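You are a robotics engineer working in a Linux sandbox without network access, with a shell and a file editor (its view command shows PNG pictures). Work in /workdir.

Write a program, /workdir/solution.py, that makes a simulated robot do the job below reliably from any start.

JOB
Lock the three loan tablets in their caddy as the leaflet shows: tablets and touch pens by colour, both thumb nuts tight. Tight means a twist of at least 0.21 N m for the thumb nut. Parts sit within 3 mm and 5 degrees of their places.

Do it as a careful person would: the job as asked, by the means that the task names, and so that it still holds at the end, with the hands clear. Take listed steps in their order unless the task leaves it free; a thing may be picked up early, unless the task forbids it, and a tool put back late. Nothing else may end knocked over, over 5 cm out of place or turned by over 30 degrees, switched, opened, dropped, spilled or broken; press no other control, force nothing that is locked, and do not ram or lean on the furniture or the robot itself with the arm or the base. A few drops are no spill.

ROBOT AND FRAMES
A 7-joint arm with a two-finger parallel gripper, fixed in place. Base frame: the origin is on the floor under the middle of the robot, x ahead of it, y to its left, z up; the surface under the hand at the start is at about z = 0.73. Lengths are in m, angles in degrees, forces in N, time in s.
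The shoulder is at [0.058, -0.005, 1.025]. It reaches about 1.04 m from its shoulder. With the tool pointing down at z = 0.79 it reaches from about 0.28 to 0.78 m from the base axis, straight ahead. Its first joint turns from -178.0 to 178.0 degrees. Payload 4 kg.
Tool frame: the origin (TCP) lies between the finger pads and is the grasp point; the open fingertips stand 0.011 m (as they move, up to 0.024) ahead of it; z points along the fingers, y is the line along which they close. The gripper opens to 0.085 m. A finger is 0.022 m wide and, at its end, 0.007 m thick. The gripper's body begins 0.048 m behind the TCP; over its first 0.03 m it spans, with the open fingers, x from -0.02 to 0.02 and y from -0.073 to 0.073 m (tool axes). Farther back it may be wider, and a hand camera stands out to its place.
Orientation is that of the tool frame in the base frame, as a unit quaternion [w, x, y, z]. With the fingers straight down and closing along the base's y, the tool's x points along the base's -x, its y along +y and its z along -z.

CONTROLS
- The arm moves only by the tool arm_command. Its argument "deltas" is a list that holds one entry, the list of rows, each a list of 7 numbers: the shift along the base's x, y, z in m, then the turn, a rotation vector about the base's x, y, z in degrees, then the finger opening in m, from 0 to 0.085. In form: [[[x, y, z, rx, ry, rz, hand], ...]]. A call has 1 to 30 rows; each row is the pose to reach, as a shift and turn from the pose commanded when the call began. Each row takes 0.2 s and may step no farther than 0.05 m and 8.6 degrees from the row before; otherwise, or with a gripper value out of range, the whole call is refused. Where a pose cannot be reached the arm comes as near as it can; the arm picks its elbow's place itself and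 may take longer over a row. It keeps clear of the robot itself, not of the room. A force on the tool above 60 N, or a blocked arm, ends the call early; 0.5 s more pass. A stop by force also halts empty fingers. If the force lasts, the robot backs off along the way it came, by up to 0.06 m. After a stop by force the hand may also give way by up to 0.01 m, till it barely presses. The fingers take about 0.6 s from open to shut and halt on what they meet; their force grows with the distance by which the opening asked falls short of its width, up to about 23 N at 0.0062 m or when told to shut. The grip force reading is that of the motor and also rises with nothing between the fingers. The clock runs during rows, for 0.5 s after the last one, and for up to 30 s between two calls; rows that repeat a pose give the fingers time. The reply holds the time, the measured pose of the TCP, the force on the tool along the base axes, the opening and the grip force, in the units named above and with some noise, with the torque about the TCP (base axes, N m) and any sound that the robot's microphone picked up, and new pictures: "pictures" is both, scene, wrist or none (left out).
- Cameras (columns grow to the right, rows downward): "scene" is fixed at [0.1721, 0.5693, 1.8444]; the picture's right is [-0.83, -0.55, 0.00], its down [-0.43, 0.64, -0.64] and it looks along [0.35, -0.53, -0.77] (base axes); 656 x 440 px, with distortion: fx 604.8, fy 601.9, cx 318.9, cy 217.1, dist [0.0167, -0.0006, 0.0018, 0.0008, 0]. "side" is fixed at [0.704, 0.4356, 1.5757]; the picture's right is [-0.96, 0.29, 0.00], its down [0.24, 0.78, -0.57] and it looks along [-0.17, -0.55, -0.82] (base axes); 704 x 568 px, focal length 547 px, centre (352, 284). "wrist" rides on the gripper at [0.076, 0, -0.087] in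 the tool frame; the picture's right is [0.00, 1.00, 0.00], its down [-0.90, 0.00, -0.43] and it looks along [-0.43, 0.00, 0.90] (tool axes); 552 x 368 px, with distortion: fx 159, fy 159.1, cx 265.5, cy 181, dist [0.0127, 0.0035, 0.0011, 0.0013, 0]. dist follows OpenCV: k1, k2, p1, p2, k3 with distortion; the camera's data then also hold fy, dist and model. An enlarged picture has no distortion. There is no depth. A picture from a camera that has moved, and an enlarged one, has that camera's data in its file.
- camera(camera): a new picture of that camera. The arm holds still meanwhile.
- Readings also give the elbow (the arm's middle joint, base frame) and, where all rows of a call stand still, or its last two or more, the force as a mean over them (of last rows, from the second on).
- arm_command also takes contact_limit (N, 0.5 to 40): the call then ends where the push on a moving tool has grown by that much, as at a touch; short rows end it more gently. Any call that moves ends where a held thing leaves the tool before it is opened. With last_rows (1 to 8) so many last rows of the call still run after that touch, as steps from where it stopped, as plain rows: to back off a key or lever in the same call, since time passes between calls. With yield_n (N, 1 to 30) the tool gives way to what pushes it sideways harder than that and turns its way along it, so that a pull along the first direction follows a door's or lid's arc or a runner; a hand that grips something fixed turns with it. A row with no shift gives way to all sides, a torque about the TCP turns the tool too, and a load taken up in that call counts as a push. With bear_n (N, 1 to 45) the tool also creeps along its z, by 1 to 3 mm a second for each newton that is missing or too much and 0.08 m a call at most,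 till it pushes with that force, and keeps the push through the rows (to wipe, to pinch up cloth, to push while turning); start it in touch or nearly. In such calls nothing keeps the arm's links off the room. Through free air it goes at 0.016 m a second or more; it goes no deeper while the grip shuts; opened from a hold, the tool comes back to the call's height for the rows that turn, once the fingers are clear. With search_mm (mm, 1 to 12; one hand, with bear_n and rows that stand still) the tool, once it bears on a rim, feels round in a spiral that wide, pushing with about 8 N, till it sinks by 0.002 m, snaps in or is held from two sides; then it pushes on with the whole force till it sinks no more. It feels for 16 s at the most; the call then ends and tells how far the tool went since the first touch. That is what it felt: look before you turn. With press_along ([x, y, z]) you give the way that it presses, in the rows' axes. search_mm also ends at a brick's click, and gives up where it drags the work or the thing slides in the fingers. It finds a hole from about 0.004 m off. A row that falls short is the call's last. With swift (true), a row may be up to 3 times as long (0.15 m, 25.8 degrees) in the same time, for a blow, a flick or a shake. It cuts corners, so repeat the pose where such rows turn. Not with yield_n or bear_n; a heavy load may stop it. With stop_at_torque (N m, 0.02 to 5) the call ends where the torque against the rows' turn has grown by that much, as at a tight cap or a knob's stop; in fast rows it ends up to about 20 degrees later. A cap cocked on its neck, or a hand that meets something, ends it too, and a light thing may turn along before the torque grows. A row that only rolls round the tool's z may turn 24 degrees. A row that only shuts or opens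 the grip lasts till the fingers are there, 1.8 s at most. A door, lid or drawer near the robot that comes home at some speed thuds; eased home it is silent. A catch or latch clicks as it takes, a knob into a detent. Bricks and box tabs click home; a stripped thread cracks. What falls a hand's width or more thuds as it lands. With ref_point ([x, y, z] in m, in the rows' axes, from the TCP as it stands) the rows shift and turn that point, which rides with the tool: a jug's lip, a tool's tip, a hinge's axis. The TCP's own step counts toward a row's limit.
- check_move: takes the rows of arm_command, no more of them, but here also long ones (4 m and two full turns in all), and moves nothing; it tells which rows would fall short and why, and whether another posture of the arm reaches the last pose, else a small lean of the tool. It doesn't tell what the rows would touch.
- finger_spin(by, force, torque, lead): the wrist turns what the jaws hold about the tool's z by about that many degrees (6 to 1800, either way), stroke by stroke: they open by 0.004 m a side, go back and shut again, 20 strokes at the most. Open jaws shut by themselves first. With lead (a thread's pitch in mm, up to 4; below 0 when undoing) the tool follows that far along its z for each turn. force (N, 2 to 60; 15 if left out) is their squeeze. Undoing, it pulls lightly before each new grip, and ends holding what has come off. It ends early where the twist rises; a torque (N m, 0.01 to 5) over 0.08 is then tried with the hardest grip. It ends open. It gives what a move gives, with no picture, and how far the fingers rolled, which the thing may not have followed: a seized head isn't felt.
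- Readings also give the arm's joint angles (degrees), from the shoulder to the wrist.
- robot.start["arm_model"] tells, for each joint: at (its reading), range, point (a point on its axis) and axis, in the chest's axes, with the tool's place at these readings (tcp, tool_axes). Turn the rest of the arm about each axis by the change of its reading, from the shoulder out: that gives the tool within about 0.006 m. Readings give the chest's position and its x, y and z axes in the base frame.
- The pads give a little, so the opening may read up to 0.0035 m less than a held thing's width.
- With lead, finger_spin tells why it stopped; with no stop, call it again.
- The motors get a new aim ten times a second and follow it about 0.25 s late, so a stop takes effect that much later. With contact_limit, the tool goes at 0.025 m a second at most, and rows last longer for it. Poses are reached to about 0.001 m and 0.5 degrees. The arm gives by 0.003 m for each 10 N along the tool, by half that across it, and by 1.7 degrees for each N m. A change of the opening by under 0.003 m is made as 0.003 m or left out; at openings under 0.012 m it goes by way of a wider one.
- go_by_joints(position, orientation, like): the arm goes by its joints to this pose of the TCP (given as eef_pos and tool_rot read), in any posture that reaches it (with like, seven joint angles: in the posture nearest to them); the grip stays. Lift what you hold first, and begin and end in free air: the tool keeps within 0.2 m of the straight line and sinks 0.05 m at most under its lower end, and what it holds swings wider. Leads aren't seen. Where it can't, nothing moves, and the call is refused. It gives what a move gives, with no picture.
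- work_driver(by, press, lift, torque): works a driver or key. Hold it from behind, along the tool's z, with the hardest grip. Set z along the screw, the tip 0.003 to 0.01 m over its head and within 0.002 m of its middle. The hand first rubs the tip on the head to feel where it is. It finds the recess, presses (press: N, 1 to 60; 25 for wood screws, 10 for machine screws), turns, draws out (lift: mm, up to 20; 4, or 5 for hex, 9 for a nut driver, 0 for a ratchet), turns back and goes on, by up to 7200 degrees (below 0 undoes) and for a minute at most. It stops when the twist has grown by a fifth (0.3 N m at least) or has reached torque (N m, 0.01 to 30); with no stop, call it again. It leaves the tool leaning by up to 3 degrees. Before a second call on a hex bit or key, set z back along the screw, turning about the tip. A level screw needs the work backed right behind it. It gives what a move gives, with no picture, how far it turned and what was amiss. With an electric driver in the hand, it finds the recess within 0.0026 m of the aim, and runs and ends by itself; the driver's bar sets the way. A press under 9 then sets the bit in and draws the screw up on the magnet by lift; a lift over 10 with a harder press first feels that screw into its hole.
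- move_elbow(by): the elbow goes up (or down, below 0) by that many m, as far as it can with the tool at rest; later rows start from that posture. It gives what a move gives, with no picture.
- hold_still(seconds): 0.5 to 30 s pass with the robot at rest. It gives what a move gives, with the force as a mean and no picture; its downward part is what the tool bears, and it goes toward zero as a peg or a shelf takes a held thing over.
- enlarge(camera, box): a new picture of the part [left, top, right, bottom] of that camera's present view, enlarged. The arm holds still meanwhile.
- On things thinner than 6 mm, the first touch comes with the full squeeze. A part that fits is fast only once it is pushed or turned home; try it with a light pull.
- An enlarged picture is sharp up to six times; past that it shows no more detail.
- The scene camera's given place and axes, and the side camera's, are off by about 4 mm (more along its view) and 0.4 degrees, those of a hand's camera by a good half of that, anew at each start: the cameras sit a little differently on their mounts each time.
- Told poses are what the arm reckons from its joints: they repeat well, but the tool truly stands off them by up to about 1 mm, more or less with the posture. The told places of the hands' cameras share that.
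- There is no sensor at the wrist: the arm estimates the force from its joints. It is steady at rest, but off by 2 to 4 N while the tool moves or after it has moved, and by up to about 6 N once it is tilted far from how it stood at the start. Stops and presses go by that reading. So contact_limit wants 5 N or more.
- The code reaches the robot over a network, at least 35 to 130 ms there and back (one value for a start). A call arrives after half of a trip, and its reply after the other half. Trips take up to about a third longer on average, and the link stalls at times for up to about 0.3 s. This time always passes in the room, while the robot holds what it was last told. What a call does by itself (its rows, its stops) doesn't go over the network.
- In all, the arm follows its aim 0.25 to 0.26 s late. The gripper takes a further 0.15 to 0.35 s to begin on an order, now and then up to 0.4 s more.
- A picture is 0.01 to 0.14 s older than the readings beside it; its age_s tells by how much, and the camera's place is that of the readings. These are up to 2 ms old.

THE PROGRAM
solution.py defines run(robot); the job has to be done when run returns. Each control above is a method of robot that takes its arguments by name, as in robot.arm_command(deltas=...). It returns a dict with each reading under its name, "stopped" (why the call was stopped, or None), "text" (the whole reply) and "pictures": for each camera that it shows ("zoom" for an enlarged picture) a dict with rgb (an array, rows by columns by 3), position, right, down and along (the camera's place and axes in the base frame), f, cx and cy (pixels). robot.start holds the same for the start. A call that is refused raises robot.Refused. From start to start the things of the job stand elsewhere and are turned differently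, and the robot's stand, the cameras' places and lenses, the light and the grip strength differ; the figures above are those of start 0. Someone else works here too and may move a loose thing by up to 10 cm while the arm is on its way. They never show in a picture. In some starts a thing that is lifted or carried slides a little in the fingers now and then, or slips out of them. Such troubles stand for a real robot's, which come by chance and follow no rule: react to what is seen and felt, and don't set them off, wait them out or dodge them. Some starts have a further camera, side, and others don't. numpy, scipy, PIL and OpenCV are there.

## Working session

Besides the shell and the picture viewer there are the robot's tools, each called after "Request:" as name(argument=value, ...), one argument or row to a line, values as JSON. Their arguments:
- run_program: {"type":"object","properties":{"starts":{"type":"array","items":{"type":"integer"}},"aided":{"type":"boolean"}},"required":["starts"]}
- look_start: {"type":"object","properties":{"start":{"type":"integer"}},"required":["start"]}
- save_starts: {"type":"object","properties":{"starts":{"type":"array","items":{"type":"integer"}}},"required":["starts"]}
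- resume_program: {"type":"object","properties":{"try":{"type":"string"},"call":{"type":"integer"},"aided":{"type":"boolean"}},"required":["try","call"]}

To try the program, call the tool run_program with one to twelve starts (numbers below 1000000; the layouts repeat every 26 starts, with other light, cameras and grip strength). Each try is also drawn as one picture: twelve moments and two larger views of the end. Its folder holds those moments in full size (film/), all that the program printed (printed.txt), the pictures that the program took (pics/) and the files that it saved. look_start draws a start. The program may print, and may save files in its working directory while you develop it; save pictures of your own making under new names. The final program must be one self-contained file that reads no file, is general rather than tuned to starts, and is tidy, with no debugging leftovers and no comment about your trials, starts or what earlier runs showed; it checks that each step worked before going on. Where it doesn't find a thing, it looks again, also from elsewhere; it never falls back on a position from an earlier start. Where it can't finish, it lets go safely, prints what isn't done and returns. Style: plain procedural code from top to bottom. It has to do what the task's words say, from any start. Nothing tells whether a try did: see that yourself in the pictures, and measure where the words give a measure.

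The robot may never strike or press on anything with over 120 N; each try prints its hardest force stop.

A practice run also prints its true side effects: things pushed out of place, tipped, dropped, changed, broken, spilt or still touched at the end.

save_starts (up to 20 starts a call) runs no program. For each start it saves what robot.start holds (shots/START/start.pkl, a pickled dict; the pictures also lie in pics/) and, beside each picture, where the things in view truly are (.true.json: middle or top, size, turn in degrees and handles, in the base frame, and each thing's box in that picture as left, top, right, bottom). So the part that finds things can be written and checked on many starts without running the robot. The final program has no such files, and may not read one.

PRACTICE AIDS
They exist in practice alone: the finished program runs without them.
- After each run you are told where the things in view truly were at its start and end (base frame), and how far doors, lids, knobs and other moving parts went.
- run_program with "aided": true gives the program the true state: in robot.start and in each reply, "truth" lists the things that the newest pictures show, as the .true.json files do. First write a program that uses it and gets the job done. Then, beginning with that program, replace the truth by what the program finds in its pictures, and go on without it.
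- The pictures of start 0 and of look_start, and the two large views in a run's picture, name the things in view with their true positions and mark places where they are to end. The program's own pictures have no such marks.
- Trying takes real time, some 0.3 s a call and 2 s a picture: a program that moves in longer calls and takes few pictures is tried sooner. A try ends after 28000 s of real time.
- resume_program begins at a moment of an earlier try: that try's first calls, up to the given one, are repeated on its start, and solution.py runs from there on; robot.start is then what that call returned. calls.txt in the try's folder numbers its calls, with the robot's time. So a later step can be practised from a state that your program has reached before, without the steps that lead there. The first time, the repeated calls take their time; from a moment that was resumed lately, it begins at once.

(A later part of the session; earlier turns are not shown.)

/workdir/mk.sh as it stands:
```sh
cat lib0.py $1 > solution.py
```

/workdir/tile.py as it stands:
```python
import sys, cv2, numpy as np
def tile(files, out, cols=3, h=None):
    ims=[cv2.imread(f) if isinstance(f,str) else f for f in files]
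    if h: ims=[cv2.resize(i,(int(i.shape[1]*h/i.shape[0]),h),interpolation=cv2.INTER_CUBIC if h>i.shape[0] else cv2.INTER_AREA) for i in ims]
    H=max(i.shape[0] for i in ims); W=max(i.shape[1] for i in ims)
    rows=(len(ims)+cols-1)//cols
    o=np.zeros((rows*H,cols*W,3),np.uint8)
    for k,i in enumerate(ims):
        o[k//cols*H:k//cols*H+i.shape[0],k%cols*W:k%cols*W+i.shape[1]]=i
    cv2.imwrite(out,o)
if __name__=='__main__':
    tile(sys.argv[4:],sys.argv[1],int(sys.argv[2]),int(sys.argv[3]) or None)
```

Request:
run_program(
  starts=[0],
  aided=true,
)

```text
start 0: the program ran to its end; ended at 10 s after 18 calls; force stops 0; side effects: none; picture: runs/004_start0/film.png
truly, at the start (base frame, m): caddy base middle [0.627, -0.327, 0.815], turned -90.0 degrees; loan tablet middle [0.605, -0.017, 0.803], turned -90.0 degrees; loan tablet middle [0.605, 0.015, 0.803], turned -90.0 degrees; loan tablet middle [0.605, 0.048, 0.803], turned -90.0 degrees; divider middle [0.605, 0.08, 0.776], turned -90.0 degrees; divider middle [0.605, 0.107, 0.776], turned -90.0 degrees; divider middle [0.605, 0.134, 0.776], turned -90.0 degrees; divider middle [0.605, 0.161, 0.776], turned -90.0 degrees; touch pen middle [0.63, 0.22, 0.789], turned -90.0 degrees; touch pen middle [0.67, 0.22, 0.789], turned -90.0 degrees; touch pen middle [0.71, 0.22, 0.789], turned -90.0 degrees; lock bar middle [0.652, -0.162, 0.736], turned 9.0 degrees; spacer sleeve middle [0.744, 0.222, 0.748], turned 137.0 degrees; spacer sleeve middle [0.739, 0.18, 0.748], turned -32.0 degrees; thumb nut middle [0.429, -0.193, 0.737], turned 105.0 degrees; thumb nut middle [0.445, -0.104, 0.737], turned -85.0 degrees
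truly, at the end (base frame, m): caddy base middle [0.627, -0.327, 0.815], turned -90.0 degrees; loan tablet middle [0.605, -0.017, 0.803], turned -90.0 degrees; loan tablet middle [0.605, 0.015, 0.803], turned -90.0 degrees; loan tablet middle [0.605, 0.048, 0.803], turned -90.0 degrees; divider middle [0.605, 0.08, 0.776], turned -90.0 degrees; divider middle [0.605, 0.107, 0.776], turned -90.0 degrees; divider middle [0.605, 0.134, 0.776], turned -90.0 degrees; divider middle [0.605, 0.161, 0.776], turned -90.0 degrees; touch pen middle [0.63, 0.22, 0.789], turned -90.0 degrees; touch pen middle [0.67, 0.22, 0.789], turned -90.0 degrees; touch pen middle [0.71, 0.22, 0.789], turned -90.0 degrees; lock bar middle [0.652, -0.162, 0.736], turned 9.0 degrees; spacer sleeve middle [0.744, 0.222, 0.748], turned 137.0 degrees; spacer sleeve middle [0.739, 0.18, 0.748], turned -32.0 degrees; thumb nut middle [0.429, -0.193, 0.737], turned 105.0 degrees; thumb nut middle [0.445, -0.104, 0.737], turned -85.0 degrees
/workdir/runs/004_start0 ['position', 'right', 'down', 'along', 'f', 'cx', 'cy', 'fy', 'dist', 'model', 'age_s', 'rgb']
 t 2.8 p [ 0.45   -0.0492  0.95  ] F [0.5, -1.0, 1.2] T [0.18, 0.14, 0.0] gap 0.0 19.3 q [0.0, 17.5, 9.4, 104.7, -3.1, 58.2, -96.3]
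clock: 2.8
eef_pos: [0.45, -0.0492, 0.95]
tool_rot: [-0.002, -0.596, 0.803, 0.0]
ft_force: [0.5, -1.0, 1.2]
ft_torque: [0.18, 0.14, 0.0]
finger_gap: 0.0
finger_force: 19.3
joint angles: [0.0, 17.5, 9.4, 104.7, -3.1, 58.2, -96.3]
elbow: [0.187, -0.0051, 1.4262]
joints allow a turn about the tool's z of: [140.0, -340.0]
chest position: [-0.0, -0.0, 1.0248]
chest axes: [[1.0, 0.0, 0.0], [0.0, 1.0, 0.0], [0.0, 0.0, 1.0]]
 t 5.0 p [ 0.45   -0.0497  0.9501] F [0.6, -0.9, 1.1] T [0.16, 0.14, 0.0] gap 0.02 0.1 q [-0.1, 17.5, 9.5, 104.6, -3.3, 58.3, -96.2]
 t 8.3 p [ 0.5498 -0.3268  0.9594] F [-0.8, 1.1, 1.2] T [-0.09, -0.07, 0.08] gap 0.0852 0.2 q [-21.2, 43.3, 27.5, 61.3, -18.7, 79.3, -134.3]
 t 9.8 p [ 0.5836 -0.3275  0.9603] F [-1.7, 0.5, 0.0] T [-0.04, -0.21, 0.08] gap 0.0852 0.0 q [-25.6, 66.7, 28.7, 11.6, -17.1, 117.1, -145.3]
```

```bash
cd /workdir && ls runs/004_start0/pics/*.png; python3 tile.py pics/t.png 3 0 $(ls runs/004_start0/pics/*.png | tail -n +4); cat runs/004_start0/calls.txt
```

```text
runs/004_start0/pics/000_scene.png
runs/004_start0/pics/000_side.png
runs/004_start0/pics/000_wrist.png
runs/004_start0/pics/002_zoom.png
runs/004_start0/pics/003_zoom.png
runs/004_start0/pics/004_wrist.png
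runs/004_start0/pics/007_zoom.png
runs/004_start0/pics/008_wrist.png
runs/004_start0/pics/009_zoom.png
runs/004_start0/pics/011_wrist.png
runs/004_start0/pics/013_wrist.png
runs/004_start0/pics/014_wrist.png
runs/004_start0/pics/015_zoom.png
runs/004_start0/pics/017_wrist.png
runs/004_start0/pics/018_zoom.png
runs/004_start0/pics/019_wrist.png
runs/004_start0/pics/020_zoom.png
1 2.8 s arm_command
2 2.9 s enlarge
3 3.0 s enlarge
4 3.0 s camera
5 5.0 s arm_command
6 5.1 s enlarge
7 5.2 s camera
8 5.3 s enlarge
9 8.3 s arm_command
10 8.3 s camera
11 9.8 s arm_command
12 9.9 s camera
13 10.0 s camera
14 10.0 s enlarge
15 10.1 s camera
16 10.2 s enlarge
17 10.3 s camera
18 10.4 s enlarge
```

View /workdir/pics/t.png

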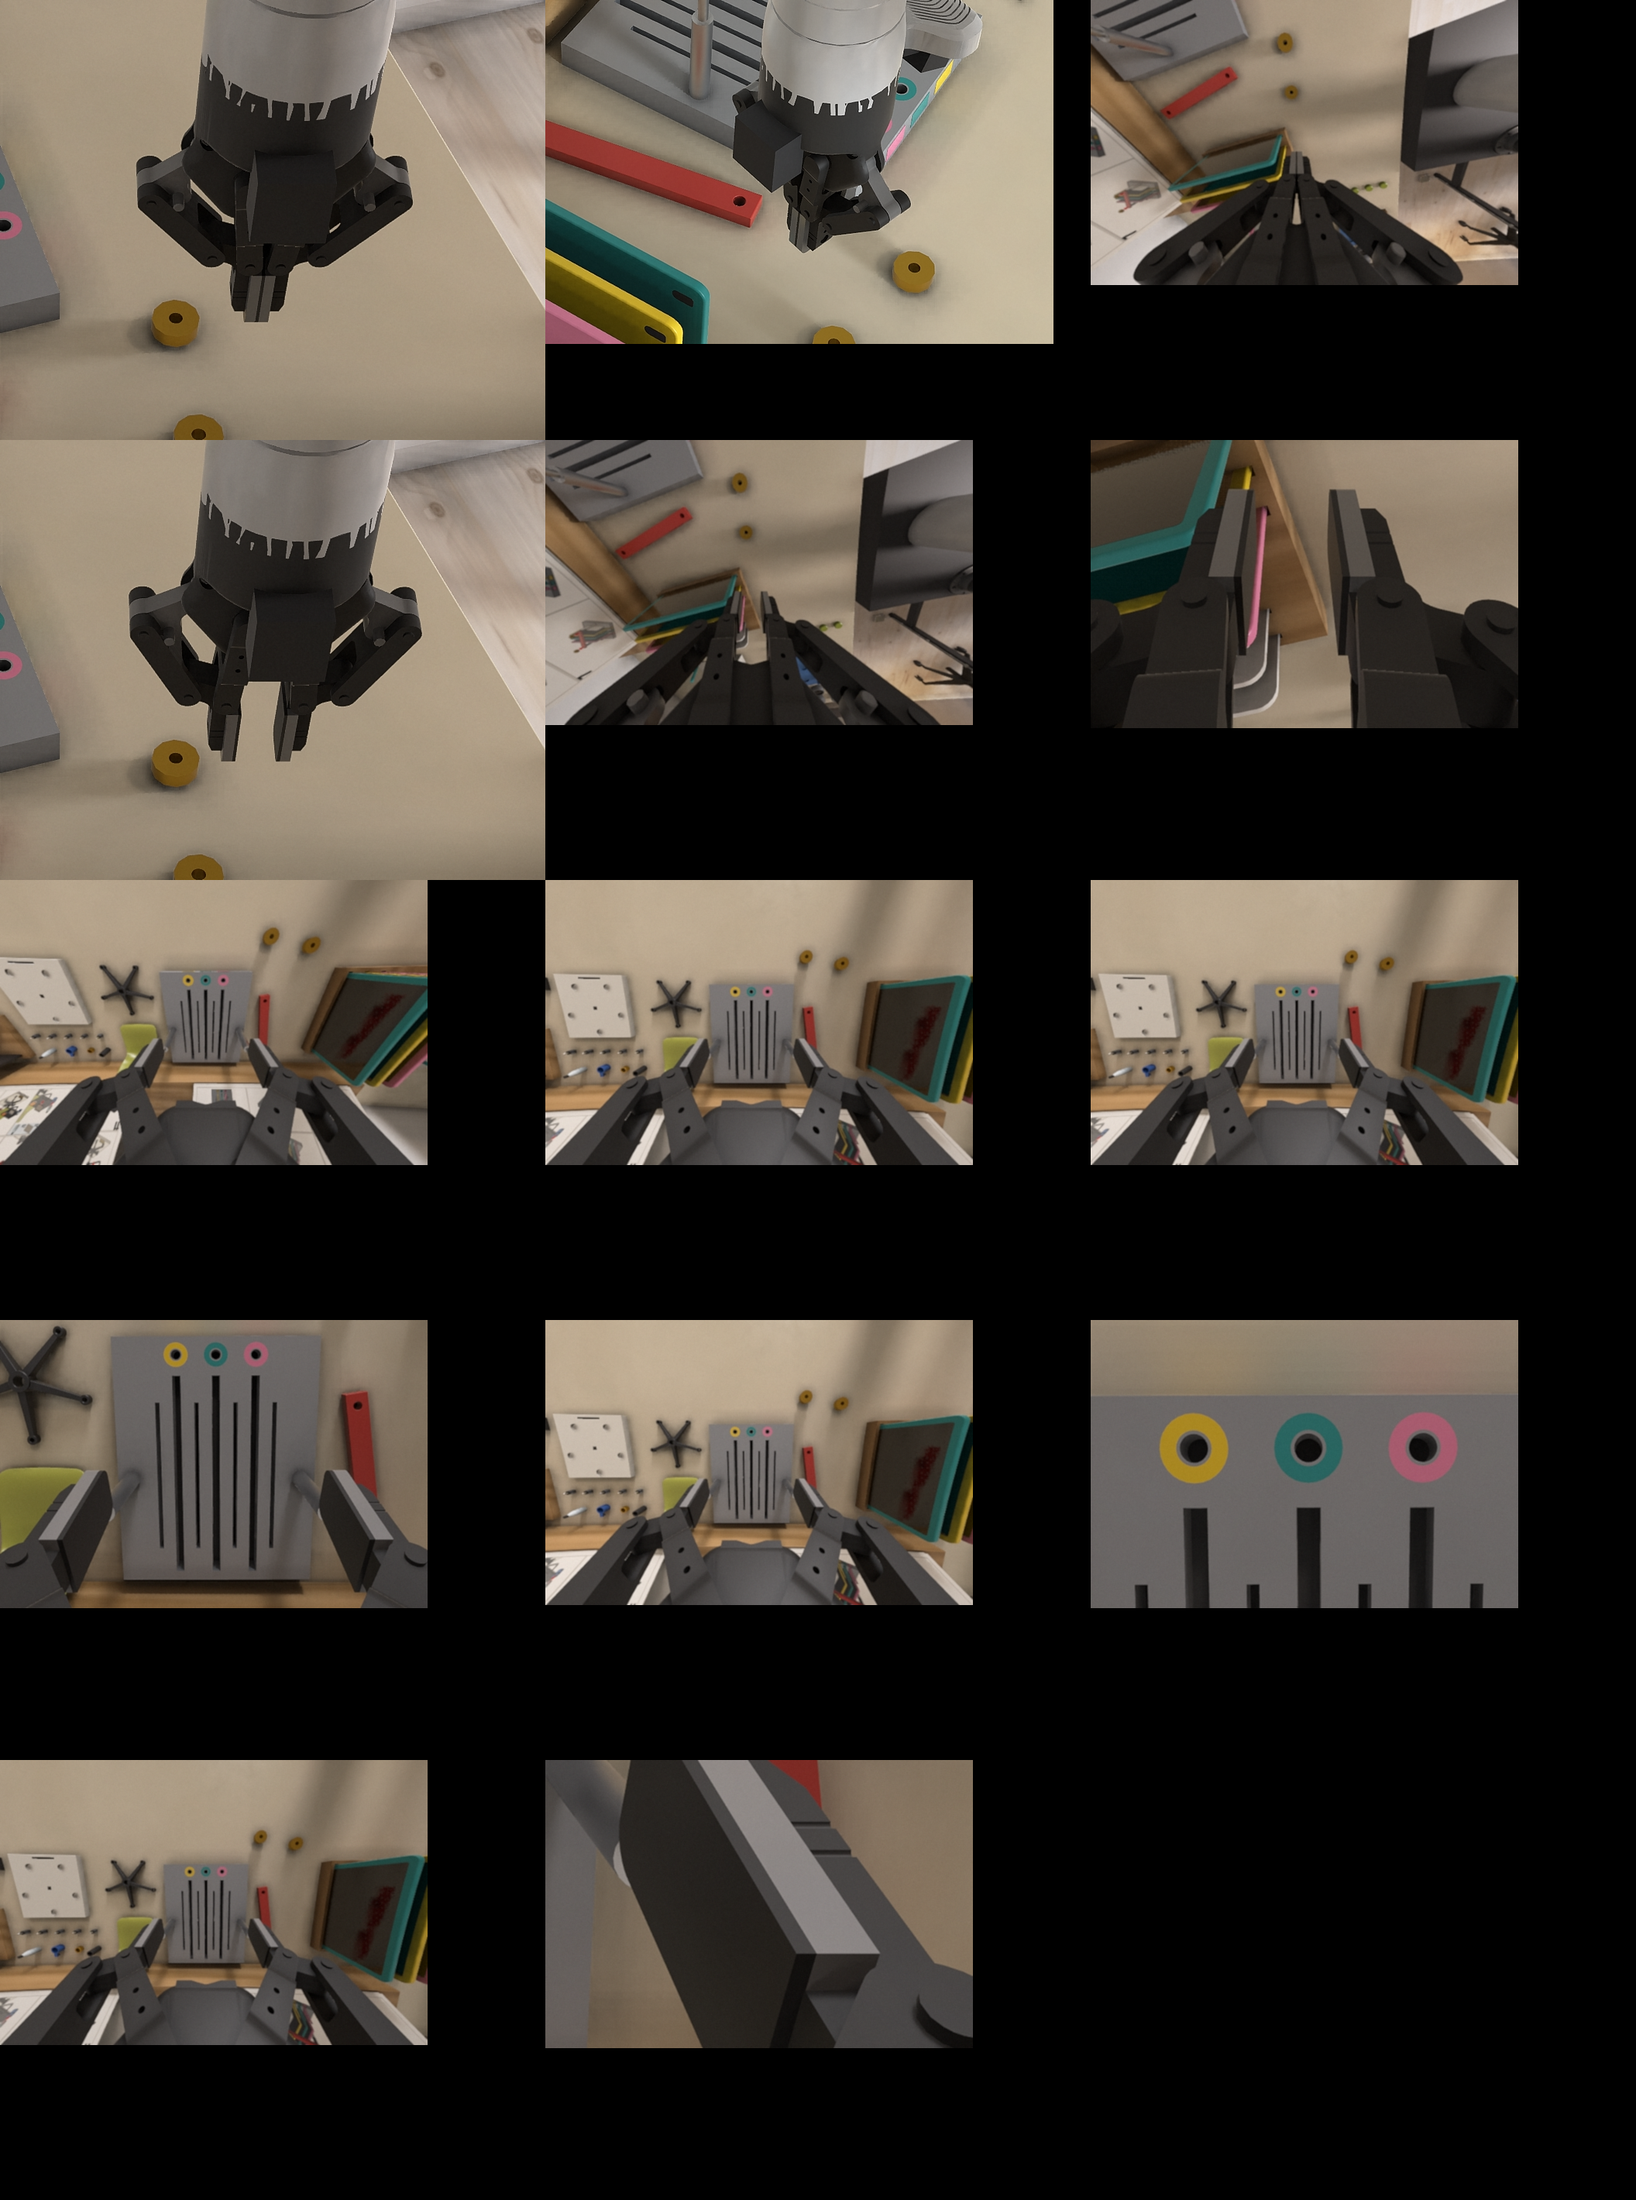

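```bash
cd /workdir && python3 - <<'EOF'
import pickle,numpy as np
for i in range(26):
    s=pickle.load(open(f'shots/{i}/start.pkl','rb'))
    p=s['eef_pos']; w=s['pictures']['wrist']
    print(i,round(np.degrees(np.arctan2(p[1],p[0]-.06))),s['joint angles'],w['cx'],w['cy'],w['f'],w['fy'],w['dist'][:2], np.round(np.array(w['position'])-p,4))
EOF
```

```text
0 -34 [-16.7, 27.3, 28.8, 76.6, -13.0, 79.3, -134.8] 265.5 181.0 159.0 159.1 [0.0127 0.0035] [-0.0753  0.0009  0.0864]
1 12 [-19.6, 29.4, -49.4, 87.4, 22.8, 73.7, 147.4] 265.5 181.0 159.0 159.1 [0.0127 0.0035] [-0.0757 -0.0013  0.0869]
2 45 [48.4, 23.2, 4.7, 78.9, -1.9, 78.0, 136.3] 265.5 181.0 159.0 159.1 [0.0127 0.0035] [-0.0757  0.001   0.0865]
3 41 [34.3, 25.1, -9.6, 86.5, 4.4, 68.8, 135.3] 265.5 181.0 159.0 159.1 [0.0127 0.0035] [-0.0766 -0.0006  0.0866]
4 48 [47.5, 17.9, -0.5, 95.8, 0.1, 66.3, 131.9] 265.5 181.0 159.0 159.1 [0.0127 0.0035] [-0.0748  0.0001  0.087 ]
5 -3 [125.9, -51.2, 74.6, 93.7, 49.6, 99.6, 131.4] 265.5 181.0 159.0 159.1 [0.0127 0.0035] [-0.0756  0.0009  0.0864]
6 29 [14.4, 37.4, -28.4, 68.1, 17.1, 78.5, 138.9] 265.5 181.0 159.0 159.1 [0.0127 0.0035] [-0.0764 -0.0011  0.0867]
7 22 [-20.6, 23.2, -63.2, 84.5, 20.6, 84.9, 137.5] 265.5 181.0 159.0 159.1 [0.0127 0.0035] [-0.0753 -0.001   0.0867]
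8 -42 [-34.7, 15.3, 9.6, 91.2, -2.6, 73.7, -135.2] 265.5 181.0 159.0 159.1 [0.0127 0.0035] [-0.0756  0.0005  0.0866]
9 58 [56.3, 17.3, -2.4, 88.5, 0.8, 74.2, 121.2] 265.5 181.0 159.0 159.1 [0.0127 0.0035] [-0.075  -0.0008  0.0865]
10 71 [66.8, 19.6, -5.5, 89.6, 1.9, 70.9, 107.4] 265.5 181.0 159.0 159.1 [0.0127 0.0035] [-0.0766  0.0005  0.0867]
11 -21 [2.4, 14.1, 30.6, 91.3, -7.4, 76.5, -151.0] 265.5 181.0 159.0 159.1 [0.0127 0.0035] [-0.0762  0.0007  0.0868]
12 57 [52.5, 19.1, -5.7, 89.9, 2.0, 71.1, 121.5] 265.5 181.0 159.0 159.1 [0.0127 0.0035] [-0.0765  0.0003  0.0868]
13 44 [38.5, 25.0, -8.1, 82.0, 3.5, 73.2, 133.2] 265.5 181.0 159.0 159.1 [0.0127 0.0035] [-0.0765 -0.0012  0.0866]
14 54 [53.0, 15.9, -1.6, 86.3, 0.5, 77.8, 125.2] 265.5 181.0 159.0 159.1 [0.0127 0.0035] [-0.0773 -0.0004  0.0865]
15 -47 [-45.5, 18.9, 2.1, 83.1, -0.6, 78.0, -132.3] 265.5 181.0 159.0 159.1 [0.0127 0.0035] [-0.0744  0.0002  0.0864]
16 47 [47.0, 28.8, 0.4, 80.1, -0.2, 71.0, 133.5] 265.5 181.0 159.0 159.1 [0.0127 0.0035] [-0.076  -0.001   0.0864]
17 -34 [-17.2, 27.5, 27.4, 78.5, -12.6, 76.9, -135.2] 265.5 181.0 159.0 159.1 [0.0127 0.0035] [-0.0753 -0.0006  0.0869]
18 -77 [-76.3, 21.4, 1.2, 90.4, -0.4, 68.2, -102.5] 265.5 181.0 159.0 159.1 [0.0127 0.0035] [-0.0751  0.0009  0.0869]
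19 53 [51.9, 16.6, -1.8, 89.7, 0.5, 73.6, 126.3] 265.5 181.0 159.0 159.1 [0.0127 0.0035] [-0.0752  0.0008  0.0865]
20 7 [-23.7, 35.5, -54.1, 79.4, 28.5, 79.5, 149.6] 265.5 181.0 159.0 159.1 [0.0127 0.0035] [-0.0747  0.0003  0.0865]
21 33 [19.0, 19.0, -20.0, 77.6, 6.4, 84.5, 141.3] 265.5 181.0 159.0 159.1 [0.0127 0.0035] [-0.0745  0.0004  0.0865]
22 -6 [121.2, -45.0, 80.1, 92.3, 44.5, 95.3, 140.0] 265.5 181.0 159.0 159.1 [0.0127 0.0035] [-0.0768  0.0001  0.0867]
23 -8 [18.6, 29.1, 44.0, 80.5, -20.2, 78.5, -154.2] 265.5 181.0 159.0 159.1 [0.0127 0.0035] [-0.0749 -0.0008  0.0869]
24 -16 [8.9, 32.6, 42.1, 81.8, -22.1, 74.0, -145.3] 265.5 181.0 159.0 159.1 [0.0127 0.0035] [-0.0766 -0.0005  0.0867]
25 4 [-45.7, 41.2, -89.3, 93.9, 41.3, 86.6, 133.8] 265.5 181.0 159.0 159.1 [0.0127 0.0035] [-0.0764 -0.0004  0.0865]
```

```bash
cd /workdir && python3 - <<'EOF'
import pickle,numpy as np,cv2
from scipy.spatial.transform import Rotation as Rot
from tile import tile
np.set_printoptions(precision=2,suppress=True)
ims=[]
for i in range(12):
    s=pickle.load(open(f'shots/{i}/start.pkl','rb'))
    am=s['arm_model']; R=np.array(am['tool_axes']).T
    w=s['pictures']['wrist']
    C=np.array([w['right'],w['down'],w['along']]).T
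    Ct=R.T@C
    N=np.array([[0,1,0],[-0.9026,0,-0.4305],[-0.4305,0,0.9026]]).T
    print(i,R.T@(np.array(w['position'])-s['eef_pos'])*1000,Rot.from_matrix(Ct@N.T).as_rotvec(degrees=True))
    im=cv2.resize(w['rgb'][190:270,160:370,::-1],None,fx=3,fy=3,interpolation=cv2.INTER_CUBIC)
    im[:,::60]=(0,255,0); im[::60]=(0,255,0)
    ims.append(im)
tile(ims[:8],'pics/t.png',2)
EOF
```

```text
0 [ 75.22   0.83 -86.47] [-0.01 -0.03  0.02]
1 [ 75.66  -1.2  -86.94] [-0.02  0.07  0.08]
2 [ 75.66   1.07 -86.54] [ 0.03 -0.04 -0.1 ]
3 [ 76.56  -0.62 -86.64] [-0.02  0.01  0.05]
4 [ 74.85  -0.05 -86.96] [0.   0.01 0.1 ]
5 [ 75.57   0.85 -86.42] [-0.05 -0.01  0.03]
6 [ 76.38  -1.05 -86.72] [-0.04  0.02 -0.04]
7 [ 75.37  -1.06 -86.64] [0.08 0.04 0.  ]
8 [ 75.59   0.48 -86.61] [-0.02  0.03 -0.03]
9 [ 74.96  -0.84 -86.54] [ 0.02  0.03 -0.06]
10 [ 76.61   0.47 -86.69] [-0.03  0.   -0.04]
11 [ 76.1    0.66 -86.88] [-0.02  0.06  0.08]
```

View /workdir/pics/t.png

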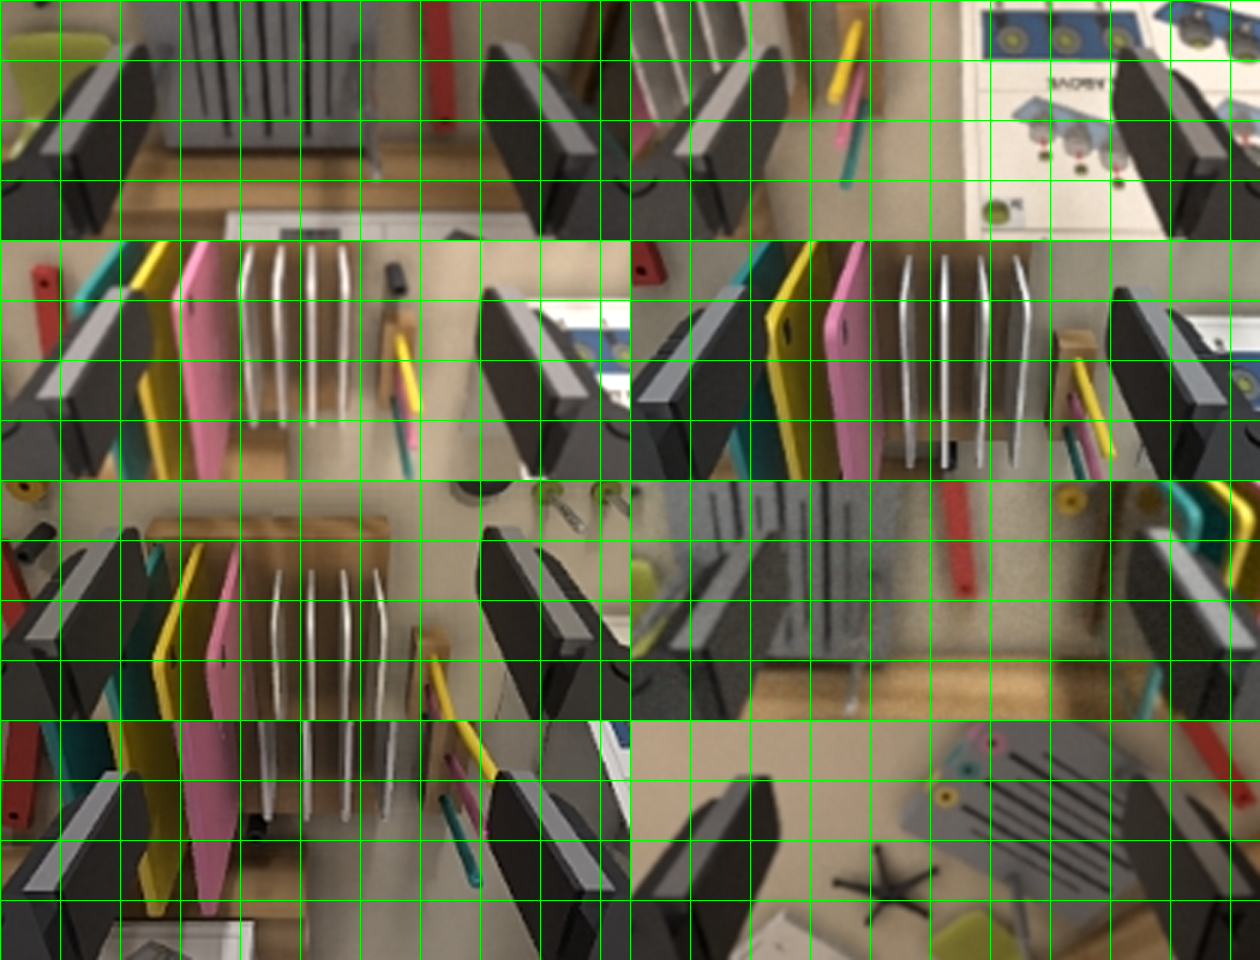

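```bash
cd /workdir
cat > lib0.py <<'EOF'
import numpy as np, cv2, pickle
from scipy.spatial.transform import Rotation as Rot
np.set_printoptions(precision=4, suppress=True, linewidth=160)
DOWN=np.diag([1.,-1,-1])
def rz(a): return Rot.from_euler('z',a,degrees=True).as_matrix()
def ry(a): return Rot.from_euler('y',a,degrees=True).as_matrix()
def rx(a): return Rot.from_euler('x',a,degrees=True).as_matrix()
def ori(yaw,tilt=0): return rz(yaw)@ry(-tilt)@DOWN
def quat(R): q=Rot.from_matrix(R).as_quat(); return [float(q[3]),*map(float,q[:3])]
class A: log=[]
def take(r):
    A.r=r; A.p=np.array(r['eef_pos']); q=r['tool_rot']; A.R=Rot.from_quat([q[1],q[2],q[3],q[0]]).as_matrix(); return r
def init(robot,g=0.085):
    A.robot=robot; take(robot.start); A.g=g
def home():
    move(A.p*[1,1,0]+[0,0,1.1])
    az=np.degrees(np.arctan2(A.p[1],A.p[0]-.06))
    take(A.robot.go_by_joints(position=list(map(float,rz(az)@[0.4,0,1.1]+[.06,0,0])),orientation=quat(ori(az)),like=[az,15,0,85,0,80,0]))
def move(p=None,R=None,g=None,step=0.03,astep=7,hold=0,**kw):
    p=A.p if p is None else np.array(p,float); R=A.R if R is None else R
    if g is not None: A.g=g
    d=p-A.p; w=Rot.from_matrix(R@A.R.T).as_rotvec(degrees=True)
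    n=int(max(1,np.ceil(np.linalg.norm(d)/step),np.ceil(np.linalg.norm(w)/astep)))
    k=int(np.ceil((n+hold)/30)); m=int(np.ceil(n/k))
    for j in range(k):
        rows=[[*(d/k*(i+1)/m),*(w/k*(i+1)/m),A.g] for i in range(m)]
        if j==k-1: rows+=[rows[-1]]*min(hold,30-m)
        r=take(A.robot.arm_command(deltas=[[list(map(float,x)) for x in rows]],**kw))
        if r['stopped']: print('STOP',r['stopped']); break
    return r
def show(tag=''):
    r=A.r; print(tag,'t',r['clock'],'p',A.p,'F',r['ft_force'],'T',r['ft_torque'],'gap',r['finger_gap'],r['finger_force'],'q',r['joint angles'])
def proj(c,P):
    v=np.array(P)-c['position']; z=v@np.array(c['along'])
    return np.stack([c['cx']+c['f']*(v@np.array(c['right']))/z,c['cy']+c.get('fy',c['f'])*(v@np.array(c['down']))/z],-1)
def wcam():
    c=dict(A.robot.start['pictures']['wrist'])
    c['position']=A.p+A.R@[.076,0,-.087]; c['right']=A.R@[0,1,0]; c['down']=A.R@[-.9026,0,-.4305]; c['along']=A.R@[-.4305,0,.9026]
    return c
def zoom(cam,P,size,tag=''):
    c=A.robot.start['pictures'][cam] if cam!='wrist' else wcam()
    H,W=c['rgb'].shape[:2]
    u=proj(c,P); h=size*c['f']/((np.array(P)-c['position'])@np.array(c['along']))/2; w=h*W/H
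    b=[max(0,u[0]-w),max(0,u[1]-h),min(W,u[0]+w),min(H,u[1]+h)]
    r=A.robot.enlarge(camera=cam,box=[int(x) for x in b])
    A.log.append(dict(tag=tag,cam=cam,pic=r['pictures']['zoom'],r=A.r,zr={k:v for k,v in r.items() if k!='pictures'}))
    return r['pictures']['zoom']
def dump(): pickle.dump(A.log,open('log.pkl','wb'))
def view(P,yaw,tilt,dist):
    R=ori(yaw,tilt); d=R@np.array([-.25,0,.968])
    move(np.array(P)-d*dist-R@[.076,0,-.087],R,hold=2)
def truth(name,r=None):
    return [t for t in (r or A.robot.start)['truth'] if t['name']==name]
EOF
cat > e1.py <<'EOF'
def run(robot):
    init(robot); home(); show()
    B=np.array(truth('caddy base')[0]['centre'])*[1,1,0]+[0,0,0.752]
    az=np.degrees(np.arctan2(B[1],B[0]-.06))
    for yaw,tilt,d in ((0,10,.34),(0,25,.30),(60,10,.32),(120,0,.32),(155,-10,.32),(60,10,.32),(-60,10,.32),(-120,0,.32),(-155,-10,.32),(-60,20,.32),(0,10,.30)):
        view(B,az+yaw,tilt,d); show()
        zoom('wrist',B,0.30,'base')
        c=A.log[-1]['pic']; print('   ',A.R.T@(np.array(c['position'])-A.p)*1000, A.log[-1]['zr'].keys())
    for yaw in (0,):
        view(B,yaw,20,.30)
        for dx in (-.09,0,.09):
            for dy in (-.04,.04): zoom('wrist',B+[dx,dy,0],0.11,'basefine')
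    for g in (0.085,0.04,0.0):
        move(g=g,hold=4); show()
        for s in ((-1,1) if g else (0,)): zoom('wrist',A.p+A.R@[0,s*g/2,0],0.045,'finger')
    move([.5,0,1.05],g=.085)
    K=np.array(truth('divider')[0]['centre'])*[1,1,0]+[0,0,0.8]
    for yaw,tilt,d in ((0,20,.28),(90,10,.28),(-90,10,.28)):
        view(K,yaw,tilt,d); show()
        zoom('wrist',K,0.3,'rack')
    K=np.array(truth('touch pen')[1]['centre'])
    view(K,0,25,.25); show();  zoom('wrist',K,0.2,'pen')
    dump()
EOF
sh mk.sh e1.py
```

```text
(no output)
```

Request:
run_program(
  starts=[0],
  aided=true,
)

```text
start 0: the program ran to its end; ended at 65 s after 48 calls; force stops 0; side effects: none; picture: runs/005_start0/film.png
truly, at the start (base frame, m): caddy base middle [0.627, -0.327, 0.815], turned -90.0 degrees; loan tablet middle [0.605, -0.017, 0.803], turned -90.0 degrees; loan tablet middle [0.605, 0.015, 0.803], turned -90.0 degrees; loan tablet middle [0.605, 0.048, 0.803], turned -90.0 degrees; divider middle [0.605, 0.08, 0.776], turned -90.0 degrees; divider middle [0.605, 0.107, 0.776], turned -90.0 degrees; divider middle [0.605, 0.134, 0.776], turned -90.0 degrees; divider middle [0.605, 0.161, 0.776], turned -90.0 degrees; touch pen middle [0.63, 0.22, 0.789], turned -90.0 degrees; touch pen middle [0.67, 0.22, 0.789], turned -90.0 degrees; touch pen middle [0.71, 0.22, 0.789], turned -90.0 degrees; lock bar middle [0.652, -0.162, 0.736], turned 9.0 degrees; spacer sleeve middle [0.744, 0.222, 0.748], turned 137.0 degrees; spacer sleeve middle [0.739, 0.18, 0.748], turned -32.0 degrees; thumb nut middle [0.429, -0.193, 0.737], turned 105.0 degrees; thumb nut middle [0.445, -0.104, 0.737], turned -85.0 degrees
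truly, at the end (base frame, m): caddy base middle [0.627, -0.327, 0.815], turned -90.0 degrees; loan tablet middle [0.605, -0.017, 0.803], turned -90.0 degrees; loan tablet middle [0.605, 0.015, 0.803], turned -90.0 degrees; loan tablet middle [0.605, 0.048, 0.803], turned -90.0 degrees; divider middle [0.605, 0.08, 0.776], turned -90.0 degrees; divider middle [0.605, 0.107, 0.776], turned -90.0 degrees; divider middle [0.605, 0.134, 0.776], turned -90.0 degrees; divider middle [0.605, 0.161, 0.776], turned -90.0 degrees; touch pen middle [0.63, 0.22, 0.789], turned -90.0 degrees; touch pen middle [0.67, 0.22, 0.789], turned -90.0 degrees; touch pen middle [0.71, 0.22, 0.789], turned -90.0 degrees; lock bar middle [0.652, -0.162, 0.736], turned 9.0 degrees; spacer sleeve middle [0.744, 0.222, 0.748], turned 137.0 degrees; spacer sleeve middle [0.739, 0.18, 0.748], turned -32.0 degrees; thumb nut middle [0.429, -0.193, 0.737], turned 105.0 degrees; thumb nut middle [0.445, -0.104, 0.737], turned -85.0 degrees
3  0.972 ] F [-0.8, 0.7, 0.8] T [-0.05, -0.04, 0.07] gap 0.0852 0.0 q [-44.0, 47.6, -17.4, 50.2, 3.9, 79.2, 61.8]
    [ 76.2677  -0.4268 -86.7402] dict_keys(['stopped', 'text', '2.44 times; it has an f, cx and cy of its own', 'truth'])
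 t 29.9 p [ 0.6275 -0.2925  0.9726] F [-1.2, -0.6, 0.0] T [0.09, -0.14, 0.07] gap 0.0852 0.1 q [-16.0, 46.4, 17.5, 51.4, -3.9, 78.8, -61.5]
    [ 74.7646  -0.8368 -86.7566] dict_keys(['stopped', 'text', '2.45 times; it has an f, cx and cy of its own', 'truth'])
 t 32.7 p [ 0.6236 -0.3287  0.9743] F [-0.9, 0.4, 0.7] T [-0.03, -0.07, 0.06] gap 0.0852 0.0 q [-23.7, 54.1, 24.3, 35.2, -19.5, 93.2, -112.6]
    [ 74.7095   0.5372 -86.7316] dict_keys(['stopped', 'text', '2.44 times; it has an f, cx and cy of its own', 'truth'])
 t 35.0 p [ 0.5842 -0.3235  0.9711] F [0.9, 1.3, 1.1] T [-0.05, 0.23, 0.0] gap 0.0852 0.1 q [-19.4, 40.4, 30.0, 66.4, -26.5, 70.6, -135.9]
    [ 75.3707   0.7271 -86.7756] dict_keys(['stopped', 'text', '2.44 times; it has an f, cx and cy of its own', 'truth'])
 t 39.2 p [ 0.6272 -0.2541  0.9628] F [-1.4, -0.1, -0.7] T [0.07, -0.1, 0.07] gap 0.0852 0.1 q [-6.1, 42.7, 18.2, 63.5, 7.1, 68.8, -73.1]
    [ 74.9218  -0.317  -86.6815] dict_keys(['stopped', 'text', '2.44 times; it has an f, cx and cy of its own', 'truth'])
 t 42.1 p [ 0.5953 -0.3091  0.9519] F [0.2, 0.4, 0.5] T [0.09, 0.12, 0.03] gap 0.0852 0.1 q [-32.6, 39.1, -4.8, 68.6, 3.5, 62.2, -2.3]
    [ 75.8505  -0.7397 -86.4657] dict_keys(['stopped', 'text', '2.28 times; it has an f, cx and cy of its own', 'truth'])
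 t 46.3 p [ 0.5567 -0.3271  0.9434] F [-0.3, 0.4, -0.2] T [-0.02, 0.08, -0.03] gap 0.0852 0.1 q [-52.0, 34.8, -20.1, 83.7, -0.4, 46.8, 37.6]
 t 48.6 p [ 0.5567 -0.3271  0.9434] F [-0.3, 0.4, -0.1] T [-0.02, 0.1, -0.02] gap 0.04 0.1 q [-52.0, 34.8, -20.1, 83.7, -0.4, 46.8, 37.6]
 t 51.0 p [ 0.5567 -0.3271  0.9434] F [-0.2, 0.5, 0.0] T [-0.02, 0.12, -0.03] gap 0.0 18.0 q [-52.0, 34.8, -20.1, 83.7, -0.4, 46.8, 37.6]
 t 55.8 p [0.5377 0.0792 0.9705] F [-0.3, 0.0, 1.3] T [0.06, 0.09, 0.13] gap 0.0852 0.0 q [-7.4, 17.7, -24.8, 105.9, 19.8, 39.9, -28.2]
 t 59.4 p [0.6041 0.0421 0.9802] F [0.2, 2.3, 0.2] T [-0.35, 0.1, 0.07] gap 0.0852 0.0 q [-25.6, 44.7, -51.6, 68.6, 24.1, 78.5, 69.9]
 t 64.3 p [0.604  0.0979 0.9795] F [0.2, -0.7, -0.3] T [0.2, 0.07, 0.1] gap 0.0852 0.1 q [-10.5, 68.6, -96.4, 53.5, 75.0, 117.6, 175.3]
 t 65.1 p [0.6039 0.0988 0.9788] F [0.5, -1.3, 0.0] T [0.33, 0.15, 0.07] gap 0.0852 0.2 q [-10.5, 68.6, -96.3, 53.8, 75.0, 117.4, 175.6]
```

```bash
cd /workdir && cut -c1-200 runs/005_start0/printed.txt | sed 's/dict_keys.*//' | head -24; python3 - <<'EOF'
import pickle
from tile import tile
L=pickle.load(open('runs/005_start0/log.pkl','rb'))
print([l['tag'] for l in L])
tile([l['pic']['rgb'][:,:,::-1] for l in L[:11:2]+L[11:14]],'pics/t.png',3)
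EOF
```

```text
 t 8.8 p [ 0.3913 -0.2243  1.1005] F [0.4, 0.7, 1.1] T [0.08, 0.13, 0.09] gap 0.0852 0.0 q [-33.3, 11.8, 1.3, 83.1, -0.4, 85.1, 0.3]
 t 11.6 p [ 0.5983 -0.3104  0.9914] F [-0.7, 0.0, 1.5] T [0.04, -0.03, 0.06] gap 0.0852 0.1 q [-29.7, 38.0, 0.9, 63.0, -0.7, 69.0, 0.8]
    [ 75.5558  -0.9263 -87.1414] 
 t 13.4 p [ 0.5519 -0.284   0.9363] F [-0.4, 0.6, 0.4] T [0.07, 0.11, 0.01] gap 0.0852 0.1 q [-29.7, 25.9, 0.5, 100.7, -0.3, 28.3, 0.4]
    [ 75.506   -0.8965 -86.7293] 
 t 16.3 p [ 0.5967 -0.3442  0.9713] F [-1.1, 0.8, -0.4] T [-0.08, -0.1, 0.11] gap 0.0852 0.1 q [-44.5, 47.5, -19.0, 50.8, 5.3, 78.5, 61.2]
    [ 76.3923  -0.5445 -86.8139] 
 t 19.1 p [ 0.6271 -0.323   0.9753] F [-0.6, 2.0, -0.5] T [-0.31, 0.02, 0.12] gap 0.0852 0.0 q [-35.8, 55.7, -24.0, 33.2, 19.6, 93.6, 112.9]
    [ 76.4224   0.7328 -86.4959] 
 t 21.4 p [ 0.6024 -0.292   0.9704] F [-0.1, -0.3, 0.4] T [0.07, 0.11, 0.03] gap 0.0852 0.2 q [-41.7, 42.7, -32.9, 64.8, 29.1, 70.9, 135.0]
    [ 76.0665   0.9035 -86.8038] 
 t 25.2 p [ 0.5965 -0.3443  0.972 ] F [-0.8, 0.7, 0.8] T [-0.05, -0.04, 0.07] gap 0.0852 0.0 q [-44.0, 47.6, -17.4, 50.2, 3.9, 79.2, 61.8]
    [ 76.2677  -0.4268 -86.7402] 
 t 29.9 p [ 0.6275 -0.2925  0.9726] F [-1.2, -0.6, 0.0] T [0.09, -0.14, 0.07] gap 0.0852 0.1 q [-16.0, 46.4, 17.5, 51.4, -3.9, 78.8, -61.5]
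    [ 74.7646  -0.8368 -86.7566] 
 t 32.7 p [ 0.6236 -0.3287  0.9743] F [-0.9, 0.4, 0.7] T [-0.03, -0.07, 0.06] gap 0.0852 0.0 q [-23.7, 54.1, 24.3, 35.2, -19.5, 93.2, -112.6]
    [ 74.7095   0.5372 -86.7316] 
 t 35.0 p [ 0.5842 -0.3235  0.9711] F [0.9, 1.3, 1.1] T [-0.05, 0.23, 0.0] gap 0.0852 0.1 q [-19.4, 40.4, 30.0, 66.4, -26.5, 70.6, -135.9]
    [ 75.3707   0.7271 -86.7756] 
 t 39.2 p [ 0.6272 -0.2541  0.9628] F [-1.4, -0.1, -0.7] T [0.07, -0.1, 0.07] gap 0.0852 0.1 q [-6.1, 42.7, 18.2, 63.5, 7.1, 68.8, -73.1]
    [ 74.9218  -0.317  -86.6815] 
 t 42.1 p [ 0.5953 -0.3091  0.9519] F [0.2, 0.4, 0.5] T [0.09, 0.12, 0.03] gap 0.0852 0.1 q [-32.6, 39.1, -4.8, 68.6, 3.5, 62.2, -2.3]
    [ 75.8505  -0.7397 -86.4657] 
 t 46.3 p [ 0.5567 -0.3271  0.9434] F [-0.3, 0.4, -0.2] T [-0.02, 0.08, -0.03] gap 0.0852 0.1 q [-52.0, 34.8, -20.1, 83.7, -0.4, 46.8, 37.6]
['base', 'base', 'base', 'base', 'base', 'base', 'base', 'base', 'base', 'base', 'base', 'basefine', 'basefine', 'basefine', 'basefine', 'basefine', 'basefine', 'finger', 'finger', 'finger', 'finger', 'finger', 'rack', 'rack', 'rack', 'pen']
```

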